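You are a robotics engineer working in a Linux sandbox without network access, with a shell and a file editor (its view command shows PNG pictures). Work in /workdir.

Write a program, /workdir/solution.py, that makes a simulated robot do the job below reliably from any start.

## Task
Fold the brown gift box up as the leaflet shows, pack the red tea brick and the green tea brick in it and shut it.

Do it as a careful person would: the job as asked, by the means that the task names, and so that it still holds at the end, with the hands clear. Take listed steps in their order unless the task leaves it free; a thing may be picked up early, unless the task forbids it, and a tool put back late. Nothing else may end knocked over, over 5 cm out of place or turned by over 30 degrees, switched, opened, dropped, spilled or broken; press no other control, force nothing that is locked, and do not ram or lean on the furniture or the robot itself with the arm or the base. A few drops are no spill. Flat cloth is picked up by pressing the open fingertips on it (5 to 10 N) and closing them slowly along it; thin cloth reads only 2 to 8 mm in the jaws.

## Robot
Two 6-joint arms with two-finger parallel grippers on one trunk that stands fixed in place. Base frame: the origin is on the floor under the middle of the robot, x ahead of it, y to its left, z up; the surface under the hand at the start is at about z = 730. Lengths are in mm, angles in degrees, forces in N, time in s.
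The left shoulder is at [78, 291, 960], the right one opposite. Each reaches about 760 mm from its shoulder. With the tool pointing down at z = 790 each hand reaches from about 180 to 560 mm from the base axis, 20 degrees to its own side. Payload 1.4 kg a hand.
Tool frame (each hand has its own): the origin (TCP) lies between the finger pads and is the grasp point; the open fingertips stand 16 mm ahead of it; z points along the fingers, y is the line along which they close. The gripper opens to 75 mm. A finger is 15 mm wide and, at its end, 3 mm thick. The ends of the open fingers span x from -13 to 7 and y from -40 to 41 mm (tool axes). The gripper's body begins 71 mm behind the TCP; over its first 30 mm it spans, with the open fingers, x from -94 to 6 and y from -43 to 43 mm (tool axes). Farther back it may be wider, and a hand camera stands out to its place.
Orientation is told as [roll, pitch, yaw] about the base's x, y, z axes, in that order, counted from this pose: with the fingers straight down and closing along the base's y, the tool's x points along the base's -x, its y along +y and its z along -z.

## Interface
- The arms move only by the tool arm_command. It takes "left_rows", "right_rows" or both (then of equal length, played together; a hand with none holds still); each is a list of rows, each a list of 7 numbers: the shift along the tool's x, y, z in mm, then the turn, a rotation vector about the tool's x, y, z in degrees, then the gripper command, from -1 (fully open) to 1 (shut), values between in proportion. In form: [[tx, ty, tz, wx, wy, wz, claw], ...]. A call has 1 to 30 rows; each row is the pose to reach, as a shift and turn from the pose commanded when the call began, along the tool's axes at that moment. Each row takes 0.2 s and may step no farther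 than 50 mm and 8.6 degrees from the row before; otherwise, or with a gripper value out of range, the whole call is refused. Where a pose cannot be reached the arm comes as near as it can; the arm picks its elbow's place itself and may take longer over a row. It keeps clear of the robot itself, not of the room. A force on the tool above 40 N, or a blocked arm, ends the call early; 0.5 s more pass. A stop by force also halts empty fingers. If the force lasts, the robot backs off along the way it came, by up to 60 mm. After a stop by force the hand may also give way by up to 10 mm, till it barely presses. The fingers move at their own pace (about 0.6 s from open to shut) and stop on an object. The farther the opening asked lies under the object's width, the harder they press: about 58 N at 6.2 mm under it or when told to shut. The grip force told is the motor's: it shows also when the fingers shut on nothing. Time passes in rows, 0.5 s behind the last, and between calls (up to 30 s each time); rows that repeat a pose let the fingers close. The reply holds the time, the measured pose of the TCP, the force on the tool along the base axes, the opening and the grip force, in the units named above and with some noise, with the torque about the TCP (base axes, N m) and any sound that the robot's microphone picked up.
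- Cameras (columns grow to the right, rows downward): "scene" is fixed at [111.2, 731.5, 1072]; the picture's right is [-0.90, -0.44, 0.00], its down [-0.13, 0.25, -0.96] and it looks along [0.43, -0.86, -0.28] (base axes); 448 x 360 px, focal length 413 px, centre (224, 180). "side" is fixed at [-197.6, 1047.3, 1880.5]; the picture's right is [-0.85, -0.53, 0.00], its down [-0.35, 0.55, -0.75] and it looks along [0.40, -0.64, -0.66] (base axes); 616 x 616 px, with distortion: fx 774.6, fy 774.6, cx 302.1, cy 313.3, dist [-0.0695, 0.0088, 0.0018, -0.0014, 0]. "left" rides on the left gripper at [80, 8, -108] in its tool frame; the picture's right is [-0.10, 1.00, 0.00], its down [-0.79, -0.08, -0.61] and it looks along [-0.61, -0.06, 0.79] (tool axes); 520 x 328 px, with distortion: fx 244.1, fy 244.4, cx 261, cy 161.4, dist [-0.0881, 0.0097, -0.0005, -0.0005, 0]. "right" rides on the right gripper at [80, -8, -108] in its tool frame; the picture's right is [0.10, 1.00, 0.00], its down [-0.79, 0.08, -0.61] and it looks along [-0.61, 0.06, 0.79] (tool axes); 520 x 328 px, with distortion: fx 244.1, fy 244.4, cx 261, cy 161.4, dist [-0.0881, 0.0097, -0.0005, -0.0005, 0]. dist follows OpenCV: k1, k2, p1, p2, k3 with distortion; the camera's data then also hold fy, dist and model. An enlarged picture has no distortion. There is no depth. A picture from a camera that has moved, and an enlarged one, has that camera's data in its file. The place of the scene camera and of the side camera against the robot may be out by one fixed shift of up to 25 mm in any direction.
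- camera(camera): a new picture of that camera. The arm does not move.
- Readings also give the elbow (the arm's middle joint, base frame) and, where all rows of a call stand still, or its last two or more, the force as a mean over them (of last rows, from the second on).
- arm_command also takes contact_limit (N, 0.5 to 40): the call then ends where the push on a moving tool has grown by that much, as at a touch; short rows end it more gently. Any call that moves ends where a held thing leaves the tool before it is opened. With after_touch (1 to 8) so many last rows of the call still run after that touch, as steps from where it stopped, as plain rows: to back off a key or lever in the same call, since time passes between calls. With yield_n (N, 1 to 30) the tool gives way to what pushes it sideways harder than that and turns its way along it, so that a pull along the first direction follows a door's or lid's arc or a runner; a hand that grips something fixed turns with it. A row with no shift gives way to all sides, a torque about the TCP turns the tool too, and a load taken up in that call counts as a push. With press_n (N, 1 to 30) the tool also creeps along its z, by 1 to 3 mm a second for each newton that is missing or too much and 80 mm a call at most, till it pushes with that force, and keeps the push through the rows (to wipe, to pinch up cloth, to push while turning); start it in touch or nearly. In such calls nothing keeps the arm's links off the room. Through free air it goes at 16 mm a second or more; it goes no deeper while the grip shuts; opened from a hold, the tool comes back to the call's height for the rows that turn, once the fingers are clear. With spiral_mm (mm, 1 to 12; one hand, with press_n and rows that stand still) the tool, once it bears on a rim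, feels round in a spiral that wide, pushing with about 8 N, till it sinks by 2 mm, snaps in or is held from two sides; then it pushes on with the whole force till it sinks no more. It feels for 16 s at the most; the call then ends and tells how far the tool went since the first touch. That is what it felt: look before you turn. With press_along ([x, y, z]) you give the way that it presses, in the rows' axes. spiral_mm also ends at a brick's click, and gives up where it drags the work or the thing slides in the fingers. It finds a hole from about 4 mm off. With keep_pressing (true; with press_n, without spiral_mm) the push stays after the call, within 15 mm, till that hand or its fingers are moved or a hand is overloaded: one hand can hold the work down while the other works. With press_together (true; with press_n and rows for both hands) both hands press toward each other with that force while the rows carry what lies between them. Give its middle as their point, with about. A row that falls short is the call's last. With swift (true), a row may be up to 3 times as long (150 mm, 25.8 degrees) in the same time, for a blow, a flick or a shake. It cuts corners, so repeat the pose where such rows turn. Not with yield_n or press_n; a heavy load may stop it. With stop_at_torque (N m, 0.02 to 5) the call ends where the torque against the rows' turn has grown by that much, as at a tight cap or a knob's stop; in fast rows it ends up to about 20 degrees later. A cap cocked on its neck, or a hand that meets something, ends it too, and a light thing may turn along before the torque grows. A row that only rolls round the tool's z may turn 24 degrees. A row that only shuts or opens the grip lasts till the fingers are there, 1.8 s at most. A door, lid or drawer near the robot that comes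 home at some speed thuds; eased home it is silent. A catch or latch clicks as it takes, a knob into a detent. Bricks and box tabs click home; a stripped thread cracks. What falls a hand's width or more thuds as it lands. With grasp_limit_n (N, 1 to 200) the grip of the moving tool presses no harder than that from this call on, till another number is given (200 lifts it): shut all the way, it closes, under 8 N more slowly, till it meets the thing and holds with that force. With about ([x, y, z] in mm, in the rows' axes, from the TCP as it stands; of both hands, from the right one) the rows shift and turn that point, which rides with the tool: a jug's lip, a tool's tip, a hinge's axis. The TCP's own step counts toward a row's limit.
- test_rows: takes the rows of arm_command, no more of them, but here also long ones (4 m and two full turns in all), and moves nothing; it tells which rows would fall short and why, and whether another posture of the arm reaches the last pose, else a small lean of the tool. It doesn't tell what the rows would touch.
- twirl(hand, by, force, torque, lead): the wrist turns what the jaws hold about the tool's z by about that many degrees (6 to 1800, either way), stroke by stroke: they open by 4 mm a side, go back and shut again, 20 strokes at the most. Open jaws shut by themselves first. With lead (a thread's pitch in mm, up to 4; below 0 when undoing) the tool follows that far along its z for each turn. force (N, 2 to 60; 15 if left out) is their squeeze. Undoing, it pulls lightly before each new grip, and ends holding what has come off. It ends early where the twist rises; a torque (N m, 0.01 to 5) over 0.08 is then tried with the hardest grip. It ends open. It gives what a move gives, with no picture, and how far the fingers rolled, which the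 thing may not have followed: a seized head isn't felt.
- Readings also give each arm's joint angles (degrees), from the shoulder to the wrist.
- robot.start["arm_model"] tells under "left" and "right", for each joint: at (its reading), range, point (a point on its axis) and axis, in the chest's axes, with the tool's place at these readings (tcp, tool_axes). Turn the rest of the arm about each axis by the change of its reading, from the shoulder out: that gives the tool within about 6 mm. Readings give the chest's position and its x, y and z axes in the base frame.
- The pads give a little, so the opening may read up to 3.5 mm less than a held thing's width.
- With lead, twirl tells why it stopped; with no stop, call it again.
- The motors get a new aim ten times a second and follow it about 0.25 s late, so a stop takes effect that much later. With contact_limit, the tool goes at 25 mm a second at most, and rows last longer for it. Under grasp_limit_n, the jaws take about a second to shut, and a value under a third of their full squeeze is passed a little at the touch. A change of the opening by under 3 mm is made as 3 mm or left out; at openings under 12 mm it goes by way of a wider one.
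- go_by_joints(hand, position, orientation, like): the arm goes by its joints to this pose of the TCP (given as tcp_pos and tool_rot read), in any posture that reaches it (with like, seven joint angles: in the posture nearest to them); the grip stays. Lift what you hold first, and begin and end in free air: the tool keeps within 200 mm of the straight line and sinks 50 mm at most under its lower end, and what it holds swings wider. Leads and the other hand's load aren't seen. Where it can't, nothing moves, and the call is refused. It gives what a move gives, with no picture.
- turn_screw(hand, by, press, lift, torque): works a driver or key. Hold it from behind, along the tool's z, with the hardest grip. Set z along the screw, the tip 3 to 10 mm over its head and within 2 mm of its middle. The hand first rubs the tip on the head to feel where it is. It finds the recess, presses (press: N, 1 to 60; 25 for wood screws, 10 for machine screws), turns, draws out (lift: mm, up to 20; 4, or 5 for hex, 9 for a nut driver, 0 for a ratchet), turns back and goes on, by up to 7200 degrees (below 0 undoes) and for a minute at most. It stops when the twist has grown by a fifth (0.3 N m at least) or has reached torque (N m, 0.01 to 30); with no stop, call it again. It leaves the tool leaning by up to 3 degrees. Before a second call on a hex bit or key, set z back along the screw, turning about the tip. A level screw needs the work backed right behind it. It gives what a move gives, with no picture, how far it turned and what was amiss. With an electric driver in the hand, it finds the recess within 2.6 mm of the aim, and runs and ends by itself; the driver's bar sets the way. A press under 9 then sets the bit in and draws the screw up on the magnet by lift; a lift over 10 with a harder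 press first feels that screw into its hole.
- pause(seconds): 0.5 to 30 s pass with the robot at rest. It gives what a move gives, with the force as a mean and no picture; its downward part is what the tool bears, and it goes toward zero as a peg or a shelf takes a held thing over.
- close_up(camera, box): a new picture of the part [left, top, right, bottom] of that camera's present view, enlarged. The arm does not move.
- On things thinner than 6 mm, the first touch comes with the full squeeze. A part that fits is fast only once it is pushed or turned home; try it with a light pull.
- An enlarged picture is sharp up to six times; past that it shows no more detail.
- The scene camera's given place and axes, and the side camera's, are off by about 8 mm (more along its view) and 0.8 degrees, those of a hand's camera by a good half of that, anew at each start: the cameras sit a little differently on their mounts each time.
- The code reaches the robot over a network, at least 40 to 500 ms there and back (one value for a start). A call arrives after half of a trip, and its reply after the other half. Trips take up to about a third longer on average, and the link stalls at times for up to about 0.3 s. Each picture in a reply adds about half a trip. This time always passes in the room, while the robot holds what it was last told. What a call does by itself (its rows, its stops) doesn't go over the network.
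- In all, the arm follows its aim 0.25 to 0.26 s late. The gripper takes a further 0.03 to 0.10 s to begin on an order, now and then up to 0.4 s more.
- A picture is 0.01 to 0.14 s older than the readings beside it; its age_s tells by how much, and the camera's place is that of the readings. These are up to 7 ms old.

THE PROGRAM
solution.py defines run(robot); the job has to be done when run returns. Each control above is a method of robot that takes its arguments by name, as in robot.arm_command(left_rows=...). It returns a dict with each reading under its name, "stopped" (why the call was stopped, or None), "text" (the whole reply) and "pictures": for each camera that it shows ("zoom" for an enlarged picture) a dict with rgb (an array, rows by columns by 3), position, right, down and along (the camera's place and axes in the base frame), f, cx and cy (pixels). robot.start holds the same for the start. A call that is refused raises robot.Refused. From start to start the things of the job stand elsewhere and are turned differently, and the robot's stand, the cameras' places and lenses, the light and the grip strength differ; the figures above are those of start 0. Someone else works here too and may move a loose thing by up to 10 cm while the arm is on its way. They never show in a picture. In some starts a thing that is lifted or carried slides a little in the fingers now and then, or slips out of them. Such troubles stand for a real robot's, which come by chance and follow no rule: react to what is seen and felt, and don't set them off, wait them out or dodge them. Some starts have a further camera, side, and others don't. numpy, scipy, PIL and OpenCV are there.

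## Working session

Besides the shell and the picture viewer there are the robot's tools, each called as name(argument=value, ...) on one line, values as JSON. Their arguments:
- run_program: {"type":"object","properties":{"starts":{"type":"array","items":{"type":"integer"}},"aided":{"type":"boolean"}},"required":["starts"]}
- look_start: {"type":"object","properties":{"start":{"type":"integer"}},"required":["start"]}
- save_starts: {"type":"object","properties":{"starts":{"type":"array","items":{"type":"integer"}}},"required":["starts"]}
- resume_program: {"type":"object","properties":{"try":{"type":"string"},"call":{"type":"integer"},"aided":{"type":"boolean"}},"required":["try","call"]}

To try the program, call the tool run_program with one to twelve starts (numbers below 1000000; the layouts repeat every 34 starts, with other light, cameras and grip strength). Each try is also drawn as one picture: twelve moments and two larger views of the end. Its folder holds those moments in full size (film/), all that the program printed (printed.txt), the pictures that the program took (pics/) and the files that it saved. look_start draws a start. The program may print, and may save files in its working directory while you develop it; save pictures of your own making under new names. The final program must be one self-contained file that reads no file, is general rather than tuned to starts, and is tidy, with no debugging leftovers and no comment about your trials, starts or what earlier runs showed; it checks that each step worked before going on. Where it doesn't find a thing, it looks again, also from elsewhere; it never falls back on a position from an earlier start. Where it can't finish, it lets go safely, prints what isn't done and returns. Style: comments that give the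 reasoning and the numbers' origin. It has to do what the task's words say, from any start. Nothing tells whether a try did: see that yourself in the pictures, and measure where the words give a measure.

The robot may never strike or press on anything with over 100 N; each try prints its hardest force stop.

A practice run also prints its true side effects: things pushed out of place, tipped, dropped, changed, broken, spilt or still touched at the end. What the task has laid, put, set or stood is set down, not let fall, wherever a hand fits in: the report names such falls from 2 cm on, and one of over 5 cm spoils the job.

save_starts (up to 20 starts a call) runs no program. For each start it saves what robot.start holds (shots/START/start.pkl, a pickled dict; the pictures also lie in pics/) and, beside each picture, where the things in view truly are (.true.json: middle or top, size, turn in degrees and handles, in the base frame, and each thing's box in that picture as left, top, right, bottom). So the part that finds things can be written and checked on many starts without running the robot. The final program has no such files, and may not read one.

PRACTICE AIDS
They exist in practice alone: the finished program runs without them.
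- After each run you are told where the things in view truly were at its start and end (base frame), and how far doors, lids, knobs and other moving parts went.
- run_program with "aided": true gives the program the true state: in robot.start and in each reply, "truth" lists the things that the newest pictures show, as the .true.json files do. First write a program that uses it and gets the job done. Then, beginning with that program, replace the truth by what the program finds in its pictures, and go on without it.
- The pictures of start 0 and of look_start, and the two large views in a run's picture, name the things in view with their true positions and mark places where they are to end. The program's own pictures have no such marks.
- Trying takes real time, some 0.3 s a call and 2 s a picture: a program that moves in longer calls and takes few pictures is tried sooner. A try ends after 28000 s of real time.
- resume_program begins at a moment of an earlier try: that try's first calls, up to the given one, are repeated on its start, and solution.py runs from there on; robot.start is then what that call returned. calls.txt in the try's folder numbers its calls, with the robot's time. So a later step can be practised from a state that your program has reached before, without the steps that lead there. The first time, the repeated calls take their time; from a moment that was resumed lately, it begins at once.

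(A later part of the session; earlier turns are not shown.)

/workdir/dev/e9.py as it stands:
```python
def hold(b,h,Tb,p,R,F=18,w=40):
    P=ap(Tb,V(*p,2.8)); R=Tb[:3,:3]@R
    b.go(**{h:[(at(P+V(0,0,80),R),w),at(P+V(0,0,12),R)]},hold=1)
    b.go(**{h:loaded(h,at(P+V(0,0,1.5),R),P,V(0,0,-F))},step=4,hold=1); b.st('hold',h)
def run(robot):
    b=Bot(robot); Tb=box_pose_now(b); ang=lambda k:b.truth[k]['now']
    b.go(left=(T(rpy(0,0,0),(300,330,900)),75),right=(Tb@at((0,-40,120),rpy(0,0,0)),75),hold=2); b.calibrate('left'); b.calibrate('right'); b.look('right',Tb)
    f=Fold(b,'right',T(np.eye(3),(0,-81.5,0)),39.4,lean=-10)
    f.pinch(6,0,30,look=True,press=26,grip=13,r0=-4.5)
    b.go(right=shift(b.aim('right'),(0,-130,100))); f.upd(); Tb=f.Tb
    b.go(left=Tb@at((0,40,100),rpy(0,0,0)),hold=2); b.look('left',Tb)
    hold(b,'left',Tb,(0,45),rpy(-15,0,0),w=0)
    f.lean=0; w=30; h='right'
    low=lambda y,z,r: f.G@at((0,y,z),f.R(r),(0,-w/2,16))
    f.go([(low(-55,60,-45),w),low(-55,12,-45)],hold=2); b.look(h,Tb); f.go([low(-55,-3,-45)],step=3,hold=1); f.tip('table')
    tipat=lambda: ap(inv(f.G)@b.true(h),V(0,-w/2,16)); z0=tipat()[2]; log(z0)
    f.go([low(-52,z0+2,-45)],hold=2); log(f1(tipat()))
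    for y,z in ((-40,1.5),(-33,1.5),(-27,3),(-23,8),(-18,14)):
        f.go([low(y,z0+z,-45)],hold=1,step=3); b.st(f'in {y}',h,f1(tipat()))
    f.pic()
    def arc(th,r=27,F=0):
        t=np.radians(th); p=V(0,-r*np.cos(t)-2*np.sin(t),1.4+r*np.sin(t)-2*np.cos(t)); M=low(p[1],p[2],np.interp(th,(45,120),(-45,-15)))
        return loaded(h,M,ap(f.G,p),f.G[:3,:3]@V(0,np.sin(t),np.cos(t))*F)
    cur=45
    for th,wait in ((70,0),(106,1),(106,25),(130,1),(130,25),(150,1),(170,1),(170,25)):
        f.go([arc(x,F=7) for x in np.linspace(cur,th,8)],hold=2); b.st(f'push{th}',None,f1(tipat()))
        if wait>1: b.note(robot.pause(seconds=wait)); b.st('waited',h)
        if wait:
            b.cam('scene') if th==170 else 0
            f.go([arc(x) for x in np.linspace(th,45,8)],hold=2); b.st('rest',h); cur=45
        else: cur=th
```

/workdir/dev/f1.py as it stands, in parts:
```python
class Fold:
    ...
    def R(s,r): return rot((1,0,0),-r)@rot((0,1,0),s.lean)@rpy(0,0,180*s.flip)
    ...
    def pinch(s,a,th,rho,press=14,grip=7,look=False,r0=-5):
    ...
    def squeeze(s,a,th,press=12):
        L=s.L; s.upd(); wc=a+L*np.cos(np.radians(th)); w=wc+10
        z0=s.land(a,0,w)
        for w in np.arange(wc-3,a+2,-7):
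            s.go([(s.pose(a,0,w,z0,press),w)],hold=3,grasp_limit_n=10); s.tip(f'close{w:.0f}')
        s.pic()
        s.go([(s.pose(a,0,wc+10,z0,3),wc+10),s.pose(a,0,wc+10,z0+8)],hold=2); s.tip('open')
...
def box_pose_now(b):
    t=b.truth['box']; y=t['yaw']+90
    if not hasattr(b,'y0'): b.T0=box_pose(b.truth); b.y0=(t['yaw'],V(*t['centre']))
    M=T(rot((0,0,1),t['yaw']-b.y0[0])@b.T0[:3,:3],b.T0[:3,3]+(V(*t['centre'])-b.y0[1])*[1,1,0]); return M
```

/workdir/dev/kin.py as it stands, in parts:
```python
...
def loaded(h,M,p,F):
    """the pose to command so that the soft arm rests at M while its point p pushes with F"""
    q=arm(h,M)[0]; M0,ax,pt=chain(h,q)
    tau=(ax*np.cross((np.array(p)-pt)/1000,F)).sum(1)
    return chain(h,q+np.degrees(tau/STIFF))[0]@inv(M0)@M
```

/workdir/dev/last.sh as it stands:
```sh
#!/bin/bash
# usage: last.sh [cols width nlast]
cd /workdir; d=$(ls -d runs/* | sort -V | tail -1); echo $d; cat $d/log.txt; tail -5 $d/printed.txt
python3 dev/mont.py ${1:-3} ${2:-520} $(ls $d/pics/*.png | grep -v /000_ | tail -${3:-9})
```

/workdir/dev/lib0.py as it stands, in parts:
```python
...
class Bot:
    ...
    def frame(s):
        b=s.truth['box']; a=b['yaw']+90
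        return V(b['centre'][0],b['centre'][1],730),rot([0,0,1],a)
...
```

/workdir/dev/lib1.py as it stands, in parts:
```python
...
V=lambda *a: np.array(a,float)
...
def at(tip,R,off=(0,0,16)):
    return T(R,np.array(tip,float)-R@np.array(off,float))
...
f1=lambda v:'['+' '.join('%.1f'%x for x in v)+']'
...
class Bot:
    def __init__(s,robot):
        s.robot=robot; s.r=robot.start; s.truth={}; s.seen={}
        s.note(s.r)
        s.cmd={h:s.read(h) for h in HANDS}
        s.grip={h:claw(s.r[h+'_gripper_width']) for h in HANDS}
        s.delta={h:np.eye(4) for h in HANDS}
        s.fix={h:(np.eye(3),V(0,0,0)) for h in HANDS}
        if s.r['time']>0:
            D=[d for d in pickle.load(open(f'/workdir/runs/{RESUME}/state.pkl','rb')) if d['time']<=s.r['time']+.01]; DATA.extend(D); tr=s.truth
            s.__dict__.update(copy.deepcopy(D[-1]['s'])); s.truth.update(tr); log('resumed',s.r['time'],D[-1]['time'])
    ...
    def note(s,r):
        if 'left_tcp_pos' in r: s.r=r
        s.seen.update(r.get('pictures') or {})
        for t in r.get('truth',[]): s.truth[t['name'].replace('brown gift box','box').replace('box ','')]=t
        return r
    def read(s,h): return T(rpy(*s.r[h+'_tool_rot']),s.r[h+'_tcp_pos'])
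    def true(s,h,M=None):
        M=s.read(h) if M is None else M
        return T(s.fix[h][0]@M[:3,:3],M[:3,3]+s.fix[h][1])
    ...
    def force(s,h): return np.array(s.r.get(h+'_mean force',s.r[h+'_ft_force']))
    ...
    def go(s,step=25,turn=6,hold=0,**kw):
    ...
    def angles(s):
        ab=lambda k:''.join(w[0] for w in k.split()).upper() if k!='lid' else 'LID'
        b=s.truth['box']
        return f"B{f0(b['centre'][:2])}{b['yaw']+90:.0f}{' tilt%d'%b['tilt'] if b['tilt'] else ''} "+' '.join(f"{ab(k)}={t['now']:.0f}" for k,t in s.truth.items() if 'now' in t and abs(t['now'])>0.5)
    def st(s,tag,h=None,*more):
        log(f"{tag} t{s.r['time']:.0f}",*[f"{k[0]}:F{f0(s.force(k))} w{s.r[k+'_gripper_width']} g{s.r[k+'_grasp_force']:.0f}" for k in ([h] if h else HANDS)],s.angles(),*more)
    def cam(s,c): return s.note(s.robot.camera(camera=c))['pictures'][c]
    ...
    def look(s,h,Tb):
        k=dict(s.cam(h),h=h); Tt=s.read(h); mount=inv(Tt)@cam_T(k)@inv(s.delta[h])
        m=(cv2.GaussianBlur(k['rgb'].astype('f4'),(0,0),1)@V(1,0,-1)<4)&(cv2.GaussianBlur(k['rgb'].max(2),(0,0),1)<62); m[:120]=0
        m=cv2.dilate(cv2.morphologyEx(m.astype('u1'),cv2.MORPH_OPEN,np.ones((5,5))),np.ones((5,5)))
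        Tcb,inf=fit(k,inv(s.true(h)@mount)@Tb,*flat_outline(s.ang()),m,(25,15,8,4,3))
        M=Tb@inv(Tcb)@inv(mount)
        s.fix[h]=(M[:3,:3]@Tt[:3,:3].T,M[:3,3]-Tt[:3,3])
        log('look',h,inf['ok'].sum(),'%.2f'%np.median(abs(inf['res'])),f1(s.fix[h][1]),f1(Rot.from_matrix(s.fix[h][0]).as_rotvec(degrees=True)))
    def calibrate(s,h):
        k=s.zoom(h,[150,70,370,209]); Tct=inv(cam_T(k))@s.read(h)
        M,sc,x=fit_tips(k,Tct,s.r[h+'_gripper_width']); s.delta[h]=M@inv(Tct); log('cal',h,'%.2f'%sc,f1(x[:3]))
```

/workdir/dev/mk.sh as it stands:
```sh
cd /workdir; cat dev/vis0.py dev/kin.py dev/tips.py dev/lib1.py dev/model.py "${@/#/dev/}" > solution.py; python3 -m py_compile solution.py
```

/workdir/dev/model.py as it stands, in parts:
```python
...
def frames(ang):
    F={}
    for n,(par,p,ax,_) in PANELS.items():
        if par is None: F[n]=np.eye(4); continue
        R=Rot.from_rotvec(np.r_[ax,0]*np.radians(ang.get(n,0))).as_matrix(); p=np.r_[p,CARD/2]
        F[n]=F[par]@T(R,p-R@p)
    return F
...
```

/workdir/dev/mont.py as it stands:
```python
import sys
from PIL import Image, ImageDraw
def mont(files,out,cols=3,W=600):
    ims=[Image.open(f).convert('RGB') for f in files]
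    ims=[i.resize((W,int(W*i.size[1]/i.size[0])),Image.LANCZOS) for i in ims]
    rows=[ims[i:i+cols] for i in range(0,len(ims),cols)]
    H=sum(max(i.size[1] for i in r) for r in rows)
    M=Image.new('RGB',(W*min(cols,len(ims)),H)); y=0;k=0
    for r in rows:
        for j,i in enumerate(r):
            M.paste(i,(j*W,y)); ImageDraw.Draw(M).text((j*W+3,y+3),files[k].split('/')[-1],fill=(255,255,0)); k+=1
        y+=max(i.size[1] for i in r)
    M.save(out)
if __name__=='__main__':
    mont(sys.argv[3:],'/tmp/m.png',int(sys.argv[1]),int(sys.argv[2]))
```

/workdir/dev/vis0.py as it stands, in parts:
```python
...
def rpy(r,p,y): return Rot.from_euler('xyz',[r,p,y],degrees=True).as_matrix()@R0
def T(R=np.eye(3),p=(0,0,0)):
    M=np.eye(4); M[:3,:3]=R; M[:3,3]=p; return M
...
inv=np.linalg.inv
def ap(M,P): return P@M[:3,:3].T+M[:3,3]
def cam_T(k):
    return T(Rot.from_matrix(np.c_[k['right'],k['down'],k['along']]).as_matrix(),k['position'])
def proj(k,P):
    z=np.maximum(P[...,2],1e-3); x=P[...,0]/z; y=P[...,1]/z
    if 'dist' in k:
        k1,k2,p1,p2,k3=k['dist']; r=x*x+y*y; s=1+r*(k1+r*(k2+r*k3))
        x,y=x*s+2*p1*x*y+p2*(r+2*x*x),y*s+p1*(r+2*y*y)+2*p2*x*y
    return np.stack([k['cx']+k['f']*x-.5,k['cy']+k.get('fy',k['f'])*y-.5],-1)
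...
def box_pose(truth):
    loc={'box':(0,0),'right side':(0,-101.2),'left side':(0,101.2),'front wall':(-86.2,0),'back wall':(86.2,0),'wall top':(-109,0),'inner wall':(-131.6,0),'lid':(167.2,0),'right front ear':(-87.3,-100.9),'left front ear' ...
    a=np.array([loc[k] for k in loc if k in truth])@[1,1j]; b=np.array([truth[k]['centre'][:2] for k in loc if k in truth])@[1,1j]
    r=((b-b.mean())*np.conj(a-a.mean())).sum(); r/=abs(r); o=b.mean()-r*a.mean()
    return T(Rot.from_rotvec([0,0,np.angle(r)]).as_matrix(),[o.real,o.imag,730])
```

```bash
cd /workdir; dev/last.sh 3 520 6
```

```text
runs/017_start21
cal left 0.32 [1.4 -0.6 1.4]
cal right 0.38 [5.2 0.3 -3.8]
look right 140 0.10 [-3.2 6.5 0.9] [1.6 -3.3 2.1]
look right 120 0.15 [-3.4 6.5 3.8] [0.8 -3.7 2.3]
down t10 r:F[-3 -1 20] w52.8 g0 B[396 -9]3  tip [-2.4 4.5 4.9] r-3.7
  # ['stopped in row 5 (right hand): the force on the tool passed its limit at 40 N (the readings are from after the stop); the commanded pose is now the me']
shut t12 r:F[1 -0 27] w37.8 g0 B[396 -13]3  tip [-3.6 -4.9 4.3] r-3.1
a 0.3999999999999986
roll10 w36.8 t16 r:F[1 1 28] w13.8 g0 B[396 -14]3 RBE=1 tip [-5.4 -15.1 2.9] r9.4
  # ['stopped in row 1 (right hand): the force on the tool passed its limit at 40 N (the readings are from after the stop); the commanded pose is now the me']
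roll20 w36.8 t17 r:F[-0 1 5] w0.0 g0 B[396 -16]3 RBE=1 tip [-1.8 -15.6 6.4] r8.1
roll30 w36.7 t21 r:F[0 5 23] w0.0 g0 B[396 -16]3 RBE=1 tip [-2.3 -16.9 7.7] r28.8
open t25 r:F[0 -0 -1] w47.4 g0 B[396 -16]3 RBE=1 tip [-2.8 -8.7 9.1] r0.9
look left 152 0.08 [1.9 3.1 0.1] [2.3 -0.5 -1.7]
hold t36 l:F[-1 4 19] w0.0 g46 B[396 -16]3 RBE=1
look right 141 0.12 [-3.9 0.6 1.3] [-0.4 -5.5 2.1]
table t42 r:F[-2 -1 11] w28.8 g0 B[396 -16]3 RBE=1 tip [-3.8 -30.2 28.6] r-47.9
6.808200323580209
[-3.4 -51.2 8.0]
in -40 t46 r:F[0 -0 -1] w29.4 g0 B[396 -16]3 RBE=1 [-6.6 -41.8 5.6]
in -33 t48 r:F[1 -3 1] w29.4 g0 B[396 -16]3 RBE=1 [-6.2 -37.2 5.4]
in -27 t49 r:F[0 -7 4] w29.4 g1 B[396 -16]3 RBE=1 [-6.8 -36.0 5.2]
in -23 t51 r:F[2 -8 1] w29.8 g1 B[396 -16]3 RBE=1 [-6.9 -36.2 5.7]
in -18 t53 r:F[2 -1 -1] w29.4 g0 B[396 -16]3 RBE=1 [-5.6 -23.1 14.1]
push70 t56 l:F[1 3 21] w0.0 g46 r:F[0 -0 -1] w29.4 g0 B[396 -16]3 RBE=1 [-3.2 -0.4 29.4]
push106 t59 l:F[1 3 22] w0.0 g46 r:F[-2 -1 0] w29.4 g0 B[396 -16]3 RBE=1 [0.3 17.7 29.3]
rest t62 r:F[-0 0 1] w29.4 g0 B[396 -16]3 RBE=1
push106 t65 l:F[1 3 21] w0.0 g46 r:F[-2 -0 1] w29.4 g0 B[396 -16]3 RBE=1 [0.8 17.8 30.1]
waited t91 r:F[-1 -0 0] w29.4 g0 B[396 -16]3 RBE=1
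rest t94 r:F[0 -0 0] w29.4 g0 B[396 -16]3 RBE=1
push130 t96 l:F[1 3 21] w0.0 g46 r:F[-2 -1 0] w29.4 g0 B[396 -16]3 RBE=1 [-0.7 25.0 22.1]
rest t99 r:F[0 -0 1] w29.4 g0 B[396 -16]3 RBE=1
push130 t102 l:F[1 3 21] w0.0 g46 r:F[-2 -1 0] w29.4 g0 B[396 -16]3 RBE=1 [-1.0 25.9 21.8]
waited t128 r:F[-1 -0 0] w29.4 g0 B[396 -16]3 RBE=1
rest t131 r:F[-0 0 0] w29.4 g0 B[396 -16]3 RBE=1
push150 t135 l:F[1 2 21] w0.0 g46 r:F[-2 -1 0] w29.4 g0 B[396 -16]3 RBE=1 [-1.9 26.1 12.1]
rest t138 r:F[-0 0 1] w29.4 g0 B[396 -17]3 RBE=1
push170 t142 l:F[1 3 21] w0.0 g46 r:F[-1 -1 3] w29.4 g0 B[396 -17]3 RBE=1 [-4.1 24.8 4.7]
rest t146 r:F[-0 0 0] w29.4 g0 B[396 -17]3 RBE=1
push170 t150 l:F[1 3 21] w0.0 g46 r:F[-2 -1 3] w29.4 g0 B[396 -17]3 RBE=1 [-4.9 25.0 5.0]
waited t175 r:F[-1 -2 5] w29.4 g0 B[396 -17]3 RBE=1
rest t180 r:F[-0 -0 1] w29.4 g0 B[396 -17]3 RBE=1
```

View /tmp/m.png

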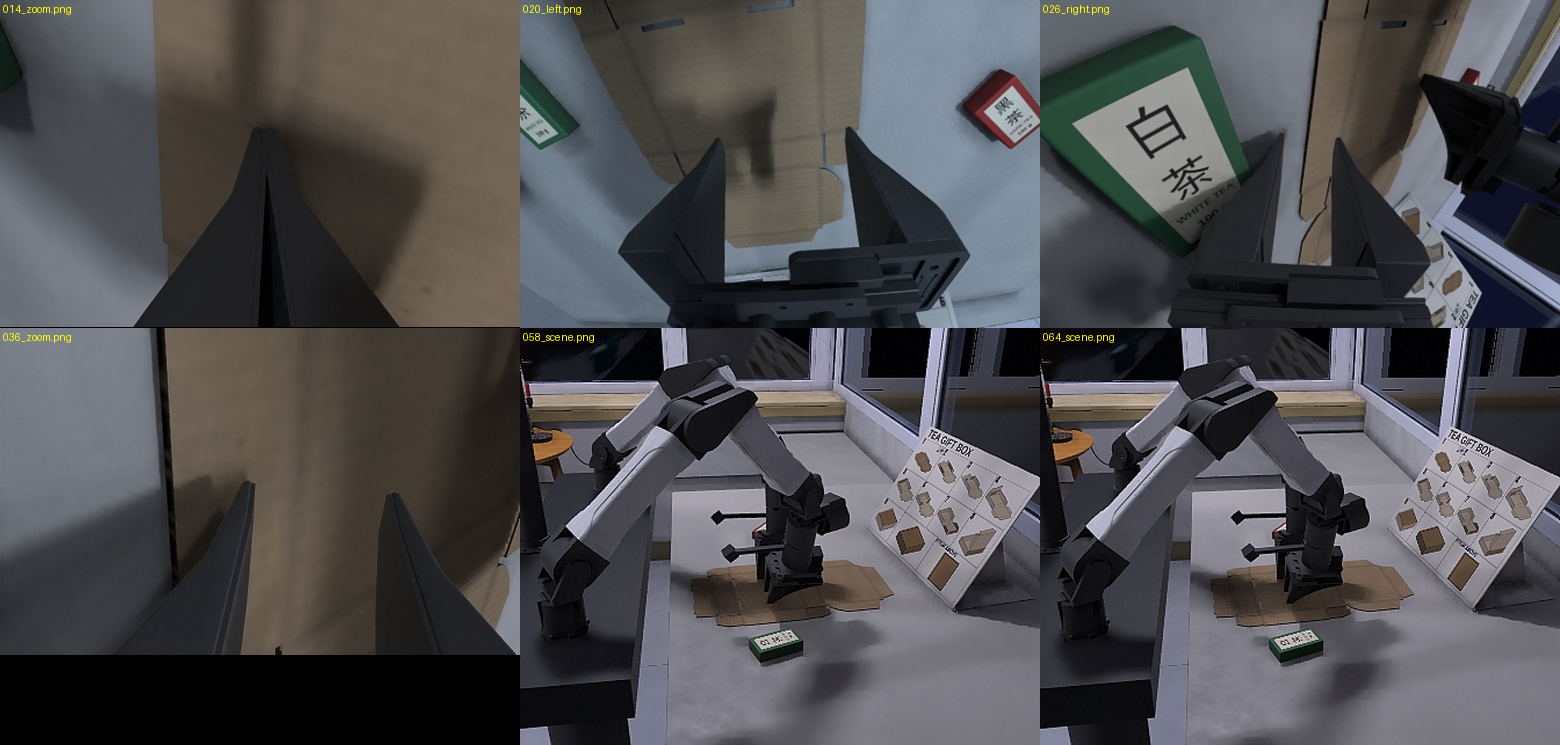

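```bash
cd /workdir; python3 - <<'E'
s=open('dev/lib1.py').read()
s=s.replace("if s.r['time']>0:","if s.r['time']>0 and RESUME:").replace("DATA=[]","DATA=[]; RESUME=None")
open('dev/lib1.py','w').write(s)
s=open('dev/vis0.py').read()
s=s.replace("    a=np.array([loc[k]","    F=frames({k:t['now'] for k,t in truth.items() if 'now' in t}); loc={k:ap(F['base' if k=='box' else k],np.r_[v,1.4])[:2] for k,v in loc.items()}\n    a=np.array([loc[k]")
open('dev/vis0.py','w').write(s)
s=open('dev/e9.py').read()
a=s.index("    b.go(left=(T(rpy"); e=s.index("    def arc(")
s=s[:a]+'''    b.go(left=(Tb@at((0,120,140),rpy(0,0,0)),75),right=(Tb@at((0,-100,120),rpy(0,0,0)),75),hold=3); b.calibrate('left'); b.calibrate('right'); b.look('right',Tb); b.look('left',Tb)
    f=Fold(b,'right',T(np.eye(3),(0,-81.5,0)),39.4); h='right'
    hold(b,'left',Tb,(0,55),rpy(-20,0,0),w=0); w=0
    low=lambda y,z,r: f.G@at((0,y,z),f.R(r),(0,2,16))
    tipat=lambda: ap(inv(f.G)@b.true(h),V(0,2,16))
    f.go([(low(-40,60,-40),0),low(-40,20,-40)],hold=2)
'''+s[e:]
s=s.replace("(45,120),(-45,-15)","(45,120),(-40,-15)").replace("r=27,F=0","r=29,F=0").replace("    b=Bot(robot); Tb=box_pose_now(b)","    b=Bot(robot); b.cam('scene'); b.cam('right'); Tb=box_pose_now(b)")
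open('dev/e9.py','w').write(s)
E
dev/mk.sh f1.py e9.py
```

```text
(no output)
```

resume_program(try="016_start21", call=38, aided=true)

```text
start 21: the program ran to its end; ended at 219 s after 30 calls; force stops 0; side effects: gift box is still touched; gift box right side is still touched; picture: runs/018_start21/film.png
truly, at the start (base frame, mm): brown gift box middle [396.0, -9.0, 731.0], turned -87.0 degrees; red tea brick middle [441.0, 266.0, 741.0], turned 144.0 degrees; brown gift box inside top [398.0, -9.0, 733.0], turned -87.0 degrees; green tea brick middle [386.0, -223.0, 741.0], turned 106.0 degrees; brown gift box right front ear middle [314.0, -114.0, 731.0], turned to -0.0 degrees (shut 90.0, open 0.0); brown gift box front wall middle [310.0, -13.0, 731.0], turned to -0.0 degrees (shut 90.0, open 0.0); brown gift box right side middle [401.0, -110.0, 731.0], turned to 0.0 degrees (shut 90.0, open 0.0); brown gift box wall top middle [287.0, -14.0, 731.0], turned to -0.0 degrees (shut 90.0, open 0.0); brown gift box inner wall middle [265.0, -15.0, 731.0], turned to 0.0 degrees (shut 90.0, open 0.0); brown gift box right back ear middle [486.0, -106.0, 731.0], turned to 0.0 degrees (shut 90.0, open 0.0); brown gift box left front ear middle [305.0, 88.0, 731.0], turned to -0.0 degrees (shut 90.0, open 0.0); brown gift box back wall middle [483.0, -5.0, 731.0], turned to -0.0 degrees (shut 90.0, open 0.0); brown gift box left side middle [392.0, 92.0, 731.0], turned to 0.0 degrees (shut 90.0, open 0.0); brown gift box left back ear middle [477.0, 96.0, 731.0], turned to 0.0 degrees (shut 90.0, open 0.0); brown gift box right lid wing middle [570.0, -93.0, 731.0], turned to 0.0 degrees (shut 90.0, open 0.0); brown gift box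 lid middle [564.0, -2.0, 731.0], turned to 0.0 degrees (shut 90.0, open 0.0)
truly, at the end (base frame, mm): brown gift box middle [404.0, 3.0, 731.0], turned -88.0 degrees; red tea brick middle [441.0, 266.0, 741.0], turned 144.0 degrees; brown gift box inside top [405.0, 3.0, 733.0], turned -88.0 degrees; green tea brick middle [386.0, -223.0, 741.0], turned 106.0 degrees; brown gift box right side middle [407.0, -94.0, 743.0], turned to 35.9 degrees (shut 90.0, open 0.0); brown gift box left side middle [401.0, 104.0, 732.0], turned to 0.4 degrees (shut 90.0, open 0.0); brown gift box right front ear middle [319.0, -96.0, 743.0], turned to -0.2 degrees (shut 90.0, open 0.0); brown gift box right back ear middle [492.0, -91.0, 743.0], turned to -0.1 degrees (shut 90.0, open 0.0); brown gift box left front ear middle [313.0, 102.0, 732.0], turned to 0.1 degrees (shut 90.0, open 0.0); brown gift box left back ear middle [486.0, 107.0, 732.0], turned to 0.4 degrees (shut 90.0, open 0.0); brown gift box front wall middle [318.0, 1.0, 732.0], turned to 0.2 degrees (shut 90.0, open 0.0); brown gift box back wall middle [490.0, 6.0, 731.0], turned to 0.1 degrees (shut 90.0, open 0.0); brown gift box wall top middle [295.0, 0.0, 732.0], turned to -0.0 degrees (shut 90.0, open 0.0); brown gift box inner wall middle [272.0, -1.0, 732.0], turned to -0.0 degrees (shut 90.0, open 0.0); brown gift box left lid wing middle [571.0, 100.0, 732.0], turned to 0.0 degrees (shut 90.0, open 0.0); brown gift box right lid wing middle [576.0, -83.0, 732.0], turned to 0.0 degrees (shut 90.0, open 0.0)
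truly, parts that move: brown gift box right front ear turns from 90 (shut) to 0 (open) degrees: -0 at the start, -0.3 to 0.1 on the way, -0.2 at the end; brown gift box front wall turns from 90 (shut) to 0 (open) degrees: -0 at the start, -0 to 0.5 on the way, 0.2 at the end; brown gift box right side turns from 90 (shut) to 0 (open) degrees: 0 at the start, 0 to 133.1 on the way, 35.9 at the end; brown gift box wall top turns from 90 (shut) to 0 (open) degrees: -0 at the start, -0 to -0 on the way, -0 at the end; brown gift box inner wall turns from 90 (shut) to 0 (open) degrees: 0 at the start, 0 to 0 on the way, -0 at the end; brown gift box right back ear turns from 90 (shut) to 0 (open) degrees: 0 at the start, -0.1 to 0.1 on the way, -0.1 at the end; brown gift box left front ear turns from 90 (shut) to 0 (open) degrees: -0 at the start, -0 to 0.1 on the way, 0.1 at the end; brown gift box back wall turns from 90 (shut) to 0 (open) degrees: -0 at the start, -0 to 0.3 on the way, 0.1 at the end
```

```bash
cd /workdir; dev/last.sh 3 520 3
```

```text
runs/018_start21
cal left 0.11 [0.9 6.3 -2.7]
cal right 0.23 [4.5 0.8 -3.5]
look right 134 0.10 [-2.7 6.2 1.4] [1.3 -3.6 2.5]
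look left 117 0.08 [3.9 2.3 10.6] [-3.5 0.8 5.6]
hold t92 l:F[2 4 30] w0.0 g46 B[405 5]1 RS=56
push70 t98 l:F[3 4 30] w0.0 g46 r:F[-0 -2 -1] w0.0 g12 B[404 5]1 RS=79 [-3.1 -2.4 34.6]
push106 t101 l:F[3 4 30] w0.0 g46 r:F[-3 -4 2] w0.0 g11 B[404 5]1 RS=108 [-1.6 13.7 35.7]
rest t104 r:F[-0 -0 1] w0.0 g11 B[404 5]1 RS=59
push106 t107 l:F[2 4 29] w0.0 g45 r:F[-2 -3 1] w0.0 g11 B[404 5]1 RS=109 [-0.3 14.0 36.0]
waited t133 r:F[-1 -3 2] w0.0 g12 B[404 5]1 RS=110
rest t136 r:F[-0 -0 1] w0.0 g12 B[404 5]1 RS=65
push130 t139 l:F[2 4 29] w0.0 g46 r:F[-1 -2 3] w0.0 g12 B[404 5]1 RS=133 [3.1 26.9 30.0]
rest t142 r:F[0 0 1] w0.0 g11 B[404 5]1 RS=72
push130 t144 l:F[2 4 29] w0.0 g46 r:F[-2 -1 0] w0.0 g12 B[404 5]1 RS=72 [1.2 27.5 29.5]
waited t170 r:F[-1 -0 0] w0.0 g11 B[404 4]2 RS=72
rest t173 r:F[-1 0 2] w0.0 g11 B[404 4]2 RS=34
push150 t176 l:F[2 4 30] w0.0 g46 r:F[-2 -1 1] w0.0 g12 B[404 4]2 RS=55 [-0.0 29.9 18.9]
rest t179 r:F[-1 1 2] w0.0 g11 B[404 4]2 RS=35
push170 t182 l:F[2 4 29] w0.0 g46 r:F[-0 -0 0] w0.0 g12 B[404 4]2 RS=55 [-2.1 28.2 8.1]
rest t186 r:F[-0 0 1] w0.0 g12 B[404 4]2 RS=33
push170 t189 l:F[2 3 30] w0.0 g46 r:F[-2 -1 0] w0.0 g11 B[404 4]2 RS=54 [-2.7 26.5 8.0]
waited t215 r:F[-1 -0 0] w0.0 g12 B[404 3]2 RS=54
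rest t219 r:F[-1 1 1] w0.0 g11 B[404 3]2 RS=36
```

```bash
cd /workdir; awk '{printf "%s:%s ", $1,$2}' runs/018_start21/calls.txt | cut -c200-; cat > dev/e10.py <<'E'
RESUME='018_start21'
def run(robot):
    b=Bot(robot); f=Fold(b,'right',T(np.eye(3),(0,-81.5,0)),39.4); h='right'
    low=lambda y,z,r: f.G@at((0,y,z),f.R(r),(0,2,16))
    tipat=lambda: ap(inv(f.G)@b.true(h),V(0,2,16))
    def arc(th,r=22,F=0):
        t=np.radians(th); p=V(0,-r*np.cos(t)-2*np.sin(t),1.4+r*np.sin(t)-2*np.cos(t)); M=low(p[1],p[2],np.interp(th,(45,120,160),(-40,-15,-5)))
        return loaded(h,M,ap(f.G,p),f.G[:3,:3]@V(0,np.sin(t),np.cos(t))*F)
    cur=45
    for th,wait in ((100,0),(120,0),(135,0),(150,1),(150,0),(165,0),(180,1),(180,20),(180,30)):
        f.go([arc(x,F=5) for x in np.linspace(cur,th,8)],hold=2); b.st(f'push{th}',h,f1(tipat()))
        if wait>1: b.note(robot.pause(seconds=wait)); b.st('waited',h)
        if wait:
            b.cam('left') if th==180 else 0
            f.go([arc(x) for x in np.linspace(th,60,8)],hold=2); b.st('rest',h); cur=60
        else: cur=th
    b.note(robot.pause(seconds=30)); b.st('later',h)
E
dev/mk.sh f1.py e10.py
```

```text
8 28:60.3 29:62.6 30:62.9 31:65.2 32:68.1 33:70.2 34:72.3 35:72.7 36:75.7 37:77.8 38:79.7 39:80.0 40:80.6 41:84.3 42:84.7 43:85.5 44:86.2 45:86.8 46:89.5 47:92.2 48:95.2 49:98.3 50:101.2 51:104.1 52:106.9 53:132.9 54:135.8 55:138.6 56:141.5 57:144.4 58:170.3 59:173.2 60:176.1 61:178.9 62:182.4 63:182.8 64:185.9 65:189.4 66:215.2 67:215.6 68:218.7 
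```

resume_program(try="018_start21", call=51, aided=true)

```text
start 21: the program ran to its end; ended at 226 s after 19 calls; force stops 0; side effects: gift box is still touched; picture: runs/019_start21/film.png
truly, at the start (base frame, mm): brown gift box middle [396.0, -9.0, 731.0], turned -87.0 degrees; red tea brick middle [441.0, 266.0, 741.0], turned 144.0 degrees; brown gift box inside top [398.0, -9.0, 733.0], turned -87.0 degrees; green tea brick middle [386.0, -223.0, 741.0], turned 106.0 degrees; brown gift box right front ear middle [314.0, -114.0, 731.0], turned to -0.0 degrees (shut 90.0, open 0.0); brown gift box front wall middle [310.0, -13.0, 731.0], turned to -0.0 degrees (shut 90.0, open 0.0); brown gift box right side middle [401.0, -110.0, 731.0], turned to 0.0 degrees (shut 90.0, open 0.0); brown gift box wall top middle [287.0, -14.0, 731.0], turned to -0.0 degrees (shut 90.0, open 0.0); brown gift box inner wall middle [265.0, -15.0, 731.0], turned to 0.0 degrees (shut 90.0, open 0.0); brown gift box right back ear middle [486.0, -106.0, 731.0], turned to 0.0 degrees (shut 90.0, open 0.0); brown gift box left front ear middle [305.0, 88.0, 731.0], turned to -0.0 degrees (shut 90.0, open 0.0); brown gift box back wall middle [483.0, -5.0, 731.0], turned to -0.0 degrees (shut 90.0, open 0.0); brown gift box left side middle [392.0, 92.0, 731.0], turned to 0.0 degrees (shut 90.0, open 0.0); brown gift box left back ear middle [477.0, 96.0, 731.0], turned to 0.0 degrees (shut 90.0, open 0.0); brown gift box right lid wing middle [570.0, -93.0, 731.0], turned to 0.0 degrees (shut 90.0, open 0.0); brown gift box lid middle [564.0, -2.0, 731.0], turned to 0.0 degrees (shut 90.0, open 0.0)
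truly, at the end (base frame, mm): brown gift box middle [403.0, 4.0, 731.0], turned -89.0 degrees; red tea brick middle [441.0, 266.0, 741.0], turned 144.0 degrees; brown gift box inside top [405.0, 4.0, 733.0], turned -89.0 degrees; green tea brick middle [386.0, -223.0, 741.0], turned 106.0 degrees; brown gift box right side middle [405.0, -76.0, 751.0], turned to 96.0 degrees (shut 90.0, open 0.0); brown gift box left side middle [401.0, 105.0, 732.0], turned to 0.4 degrees (shut 90.0, open 0.0); brown gift box right front ear middle [325.0, -95.0, 753.0], turned to -44.7 degrees (shut 90.0, open 0.0); brown gift box right back ear middle [485.0, -89.0, 752.0], turned to -44.7 degrees (shut 90.0, open 0.0); brown gift box left front ear middle [313.0, 102.0, 732.0], turned to 0.1 degrees (shut 90.0, open 0.0); brown gift box left back ear middle [486.0, 107.0, 732.0], turned to 0.4 degrees (shut 90.0, open 0.0); brown gift box front wall middle [317.0, 1.0, 732.0], turned to 0.2 degrees (shut 90.0, open 0.0); brown gift box back wall middle [489.0, 6.0, 731.0], turned to 0.2 degrees (shut 90.0, open 0.0); brown gift box wall top middle [294.0, 1.0, 732.0], turned to -0.0 degrees (shut 90.0, open 0.0); brown gift box inner wall middle [272.0, 0.0, 732.0], turned to -0.0 degrees (shut 90.0, open 0.0); brown gift box left lid wing middle [571.0, 99.0, 732.0], turned to 0.0 degrees (shut 90.0, open 0.0); brown gift box right lid wing middle [575.0, -84.0, 732.0], turned to 0.0 degrees (shut 90.0, open 0.0)
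truly, parts that move: brown gift box right front ear turns from 90 (shut) to 0 (open) degrees: -0 at the start, -78 to 0.1 on the way, -44.7 at the end; brown gift box front wall turns from 90 (shut) to 0 (open) degrees: -0 at the start, -0 to 0.4 on the way, 0.2 at the end; brown gift box right side turns from 90 (shut) to 0 (open) degrees: 0 at the start, 0 to 160.3 on the way, 96 at the end; brown gift box wall top turns from 90 (shut) to 0 (open) degrees: -0 at the start, -0 to -0 on the way, -0 at the end; brown gift box inner wall turns from 90 (shut) to 0 (open) degrees: 0 at the start, 0 to 0 on the way, -0 at the end; brown gift box right back ear turns from 90 (shut) to 0 (open) degrees: 0 at the start, -77.9 to 0.1 on the way, -44.7 at the end; brown gift box left front ear turns from 90 (shut) to 0 (open) degrees: -0 at the start, -0 to 0.1 on the way, 0.1 at the end; brown gift box back wall turns from 90 (shut) to 0 (open) degrees: -0 at the start, -0 to 0.2 on the way, 0.2 at the end
```

```bash
cd /workdir; dev/last.sh 3 520 3
```

```text
runs/019_start21
resumed 104.1 104.1
push100 t107 r:F[-3 -3 0] w0.0 g11 B[404 5]1 RS=95 [-2.6 4.9 28.2]
push120 t110 r:F[-2 -4 3] w0.0 g12 B[404 5]1 RS=112 [-3.1 12.0 26.4]
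push135 t113 r:F[-2 -4 4] w0.0 g11 B[404 5]1 RS=121 [-2.4 13.0 21.7]
push150 t116 r:F[-1 -4 6] w0.0 g12 B[404 5]1 RS=134 [-2.4 16.3 18.8]
rest t119 r:F[0 0 -0] w0.0 g12 B[404 5]1 RS=75
push150 t122 r:F[-1 -3 10] w0.0 g11 B[404 5]1 RS=138 RFE=-6 RBE=-6 [0.4 22.0 21.6]
push165 t124 r:F[1 -3 15] w0.0 g12 B[404 5]1 RS=145 RFE=-24 RBE=-24 [-0.1 23.5 18.3]
push180 t127 r:F[1 -2 18] w0.0 g12 B[404 5]1 RS=154 RFE=-55 RBE=-55 [0.0 25.3 14.0]
rest t131 r:F[0 -1 0] w0.0 g12 B[404 5]1 RS=90 RFE=-34 RBE=-34
push180 t134 r:F[1 -0 16] w0.0 g11 B[404 5]1 RS=160 RFE=-74 RBE=-74 [4.1 28.4 12.7]
waited t154 r:F[1 -1 16] w0.0 g11 B[404 5]1 RS=160 RFE=-78 RBE=-78
rest t158 r:F[0 -0 1] w0.0 g12 B[404 4]1 RS=96 RFE=-44 RBE=-44
push180 t161 r:F[2 -1 15] w0.0 g11 B[404 4]1 RS=160 RFE=-76 RBE=-76 [2.9 29.0 13.0]
waited t192 r:F[2 -1 16] w0.0 g11 B[403 4]1 RS=160 RFE=-78 RBE=-78
rest t195 r:F[0 -0 0] w0.0 g11 B[403 4]1 RS=96 RFE=-45 RBE=-45
later t226 r:F[-0 -0 0] w0.0 g12 B[403 4]1 RS=96 RFE=-45 RBE=-45
```

```bash
cd /workdir
mkdir -p src; cat > src/a_geom.py <<'E'
import itertools

import cv2
import numpy as np
from scipy.ndimage import map_coordinates
from scipy.optimize import least_squares
from scipy.spatial.transform import Rotation

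inv = np.linalg.inv
X, Y, Z = np.eye(3)


def vec(*a):
    return np.array(a, float)


def cos(deg):
    return np.cos(np.radians(deg))


def sin(deg):
    return np.sin(np.radians(deg))


def wrap(deg):
    return (deg + 180) % 360 - 180


def unit(v):
    return v / np.maximum(np.linalg.norm(v, axis=-1, keepdims=True), 1e-9)


def rot(axis, deg):
    x, y, z = axis
    K = np.array([[0, -z, y], [z, 0, -x], [-y, x, 0]])
    return np.eye(3) + sin(deg) * K + (1 - cos(deg)) * K @ K


def pose(R=np.eye(3), p=(0, 0, 0)):
    M = np.eye(4)
    M[:3, :3], M[:3, 3] = R, p
    return M


def planar(x, y, heading, z=0.0):
    return pose(rot(Z, heading), (x, y, z))


def heading(M):
    return np.degrees(np.arctan2(M[1, 0], M[0, 0]))


def carry(M, P):
    """Points P, given in the frame M, in M's parent frame."""
    return np.asarray(P) @ M[:3, :3].T + M[:3, 3]


def about(point, R):
    return pose(R, point - R @ point)


def shifted(M, d):
    return pose(p=d) @ M


def from_rotvec(w):
    return Rotation.from_rotvec(w).as_matrix()


def rotvec(R):
    return Rotation.from_matrix(R).as_rotvec()


def between(A, B, t):
    """The pose a share t of the straight way from A to B."""
    turn = rotvec(A[:3, :3].T @ B[:3, :3])
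    return pose(A[:3, :3] @ from_rotvec(turn * t), A[:3, 3] + (B[:3, 3] - A[:3, 3]) * t)


# ---------------------------------------------------------------- the box
# Box frame: origin on the table under the middle of the base, x toward the lid, z up.
# Outlines and creases are the blank's own measures in mm, as it lies flat.
CARD = 2.8


def _mirrored(half):
    return half + [(x, -y) for x, y in half[::-1]]


def _panels():
    """name: (parent, point on the crease, crease axis, outline)"""
    out = {
        'base': (None, None, None, _mirrored([(-66.6, 81.5), (66.7, 81.5)])),
        'front wall': ('base', (-66.6, 0), Y, _mirrored([(-105.6, 82.4), (-66.6, 82.2)])),
        'wall top': ('front wall', (-105.6, 0), Y, _mirrored([(-112.3, 79.3), (-105.6, 79.3)])),
        'inner wall': ('wall top', (-112.3, 0), Y, _mirrored(
            [(-149.7, 27.5), (-152.7, 29.5), (-152.7, 61), (-149.7, 63), (-149.7, 76.5), (-112.3, 78.9)])),
        'back wall': ('base', (66.7, 0), -Y, _mirrored([(66.7, 82.5), (105.7, 82.5)])),
        'lid': ('back wall', (105.7, 0), -Y, _mirrored([(105.7, 77.5), (228.3, 77.5)])),
        'lid flap': ('lid', (228.3, 0), -Y, _mirrored([(228.3, 72), (259, 61)])),
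    }
    for side, s in (('left', 1), ('right', -1)):
        for name, parent, point, axis, outline in (
            (' side', 'base', (0, 81.5 * s), X * s, [(-63.5, 81.5), (-63.5, 120.8), (63.5, 120.8), (63.5, 81.5)]),
            (' front ear', side + ' side', (-63.2, 0), Y,
             [(-63.2, 84.5), (-113.3, 84.5), (-113.3, 109.5), (-94, 119), (-63.2, 119)]),
            (' back ear', side + ' side', (63.2, 0), -Y,
             [(63.2, 119), (89, 119), (109.5, 109.5), (109.5, 84.5), (63.2, 84.5)]),
            (' lid wing', 'lid', (0, 77 * s), X * s,
             [(112, 77), (114, 86), (118, 91.5), (131, 101), (146, 108.3), (210, 108.3), (221.5, 77)]),
        ):
            out[side + name] = (parent, point, axis, [(x, y * s) for x, y in outline][::s])
    return out


PANELS = _panels()
HINGES = [name for name in PANELS if name != 'base']


def panel_frames(angles):
    """For each panel the motion that takes it from the flat blank to its folded place."""
    frames = {'base': np.eye(4)}
    for name in HINGES:
        parent, point, axis, _ = PANELS[name]
        frames[name] = frames[parent] @ about(vec(*point, CARD / 2), rot(axis, angles.get(name, 0)))
    return frames


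def box_corners(angles):
    frames = panel_frames(angles)
    return np.vstack([carry(frames[n], [(x, y, CARD / 2) for x, y in PANELS[n][3]]) for n in PANELS])


E
cat > src/b_arm.py <<'E'
# ---------------------------------------------------------------- the arms
# Link lengths and joint ranges are those of robot.start["arm_model"]: a yaw joint, three
# parallel pitch joints, and two wrist joints that meet in one point.
HANDS = ('left', 'right')
SIGN = {'left': 1, 'right': -1}
OTHER = {'left': 'right', 'right': 'left'}
UPPER, FORE, LINK, ELBOW_BEND = 264.0, 252.2, 73.7, 13.8
WRIST = vec(-44, 0, -166.6)
JOINT_LOW = vec(-148, -88, -999, -88, 2, -118)
JOINT_HIGH = vec(173, 118, 175, 88, 178, 118)
STIFFNESS = vec(250, 400, 200, 25, 25, 8.5)  # N m / rad: motor torque over each joint's lag
DOWN = np.diag([-1.0, 1.0, -1.0])  # tool axes with the fingers straight down
TIP = 16.0  # the fingertips lie this far ahead of the TCP


def shoulder(hand):
    return vec(60, 300 * SIGN[hand], 960)


def tool_at(point, R, side=0.0):
    """The tool pose with axes R whose fingertip, `side` mm along the tool's y, is at point."""
    return pose(R, np.asarray(point, float) - R @ vec(0, side, TIP))


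def solve_arm(hand, M):
    """Joint angles, slack (degrees to the nearest limit) and link points for a stack of tool poses."""
    R = M[..., :3, :3]
    wrist = M[..., :3, 3] + R @ WRIST
    d = wrist - shoulder(hand)
    out = unit(d * vec(1, 1, 0))
    across = np.cross(Z, out)
    pitch = np.arctan2((R[..., 2] * out).sum(-1), R[..., 2, 2]) % (2 * np.pi)
    link = np.sin(pitch)[..., None] * out + np.cos(pitch)[..., None] * Z
    normal = np.cross(across, link)
    top, root = wrist - LINK * link, shoulder(hand) + 20 * out
    r, u = ((top - root) * out).sum(-1), (top - root)[..., 2]
    span = np.hypot(r, u)
    bend = np.arccos(np.clip((span ** 2 - UPPER ** 2 - FORE ** 2) / (2 * UPPER * FORE), -1, 1))
    lift = np.arctan2(r, u) - np.arctan2(FORE * np.sin(bend), UPPER + FORE * np.cos(bend))
    q = np.degrees(np.stack([
        -SIGN[hand] * np.arctan2(d[..., 1], d[..., 0]), lift, bend, pitch - lift - bend,
        np.arcsin(np.clip((R[..., 2] * across).sum(-1), -1, 1)),
        np.arctan2((R[..., 1] * normal).sum(-1), (R[..., 0] * normal).sum(-1))], -1))
    q = q + vec(0, 0, ELBOW_BEND, -ELBOW_BEND, 90, 0)
    slack = np.minimum(np.minimum(q - JOINT_LOW, JOINT_HIGH - q).min(-1), (UPPER + FORE - span) / 2)
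    elbow = root + UPPER * (np.sin(lift)[..., None] * out + np.cos(lift)[..., None] * Z)
    return q, slack, np.stack([root, elbow, top, wrist, wrist - 55 * normal], -2)


def forward(hand, q):
    """Tool pose, joint axes and joint points for joint angles as solve_arm gives them."""
    out = vec(cos(q[0]), -SIGN[hand] * sin(q[0]), 0)
    across = np.cross(Z, out)

    def way(deg):
        return sin(deg) * out + cos(deg) * Z

    root = shoulder(hand) + 20 * out
    elbow = root + UPPER * way(q[1])
    top = elbow + FORE * way(q[1] + q[2] - ELBOW_BEND)
    link = way(q[1] + q[2] + q[3])
    wrist = top + LINK * link
    normal = np.cross(across, link)
    z = sin(q[4]) * link - cos(q[4]) * across
    x = cos(q[5]) * normal - sin(q[5]) * np.cross(z, normal)
    R = np.c_[x, np.cross(z, x), z]
    return (pose(R, wrist - R @ WRIST), np.array([-SIGN[hand] * Z, across, across, across, -normal, -z]),
            np.array([shoulder(hand), root, elbow, top, wrist, wrist]))


def loaded(hand, M, force):
    """What to command so that the soft arm rests at M while its fingertips push with force."""
    if not np.any(force):
        return M
    q = solve_arm(hand, M)[0]
    rest, axes, points = forward(hand, q)
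    torque = (axes * np.cross((carry(M, TIP * Z) - points) / 1000, force)).sum(1)
    return forward(hand, q + np.degrees(torque / STIFFNESS))[0] @ inv(rest) @ M


# The gripper as balls in the tool frame: x, y (for each side), z, radius, rides on a finger.
_GRIPPER = np.array([(x, s * y, z, r, s * rides) for s in (1, -1) for x, y, z, r, rides in (
    (-4, 2, -8, 11, 1), (-10, 5, -34, 16, 1), (-36, 5, -32, 14, 1), (-10, 9, -58, 16, 1), (-80, 9, -62, 16, 1),
    (-16, 20, -74, 23, 0), (-46, 20, -74, 23, 0), (-76, 20, -74, 23, 0))] + [
    (-45, 0, -115, 34, 0), (-45, 0, -150, 34, 0), (-45, 0, -180, 34, 0),
    (85, 0, -123, 25, 0), (45, 0, -120, 12, 0), (15, 0, -120, 12, 0)], float)
# The links as balls: weights of (shoulder, elbow, forearm's end, wrist, wrist motor), radius.
_LINKS = np.array([(0, 0, 0, 0, 1, 38), (0, 0, .5, .5, 0, 38), (0, 0, 1, 0, 0, 42), (0, .25, .75, 0, 0, 40),
                   (0, .5, .5, 0, 0, 40), (0, .75, .25, 0, 0, 40), (0, 1, 0, 0, 0, 50)], float)
RADII = np.r_[_GRIPPER[:, 3], _LINKS[:, 5]]


def arm_balls(hand, M, width):
    """Slack and ball centres (base frame) for a stack of tool poses and jaw widths."""
    _, slack, points = solve_arm(hand, M)
    local = _GRIPPER[:, :3] + np.asarray(width, float)[..., None, None] / 2 * _GRIPPER[:, 4:] * Y
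    gripper = local @ np.swapaxes(M[..., :3, :3], -1, -2) + M[..., None, :3, 3]
    return slack, np.concatenate([gripper, _LINKS[:, :5] @ points], -2)


def gap_between(a, b):
    """Least gap between each arm posture of the stack a and all postures of the stack b."""
    b, rb = b.reshape(-1, 3), np.tile(RADII, b.size // (3 * len(RADII)))
    d = np.sqrt(np.maximum((a * a).sum(-1)[..., None] + (b * b).sum(-1) - 2 * a @ b.T, 0))
    return (d - RADII[:, None] - rb).min((-1, -2))


E
cat > /tmp/a.py <<'E'
import sys,os,pickle
for f in ('a_geom','b_arm'): exec(open(f'/workdir/src/{f}.py').read())
np.set_printoptions(precision=2,suppress=True,linewidth=200)
for h in HANDS:
    q=vec(20,30,80,50,110,35); M=forward(h,q)[0]; print(solve_arm(h,M)[:2])
# overlay ball model on scene pic
import json
st=pickle.load(open('/workdir/shots/21/start.pkl','rb')); ims=[]
sys.path.insert(0,'/workdir/dev'); import vis0
for c in ('scene','side'):
    k=st['pictures'][c]; sc=760/k['rgb'].shape[0]; im=cv2.resize(np.clip(k['rgb']*1.6,0,255).astype('u1'),None,fx=sc,fy=sc,interpolation=cv2.INTER_CUBIC)
    Tc=inv(vis0.cam_T(k))
    for h in HANDS:
        M=pose(vis0.rpy(*st[h+'_tool_rot']),st[h+'_tcp_pos']); B=carry(Tc,arm_balls(h,M,75)[1])
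        for u,r,b in zip(vis0.proj(k,B),RADII,B): cv2.circle(im,tuple(int(v*sc) for v in u),int(r*k['f']/b[2]*sc),(255,255,0),1)
    for z in (870,920):
        P=np.array([(130,y,z) for y in np.linspace(-400,400,17)]); 
        for u in vis0.proj(k,carry(Tc,P)): cv2.circle(im,tuple(int(v*sc) for v in u),2,(255,0,0),-1)
    ims.append(im)
cv2.imwrite('/tmp/m.png',np.hstack(ims)[...,::-1])
E
python3 /tmp/a.py
```

```text
(array([ 20.,  30.,  80.,  50., 110.,  35.]), np.float64(38.0))
(array([ 20.,  30.,  80.,  50., 110.,  35.]), np.float64(38.0))
```

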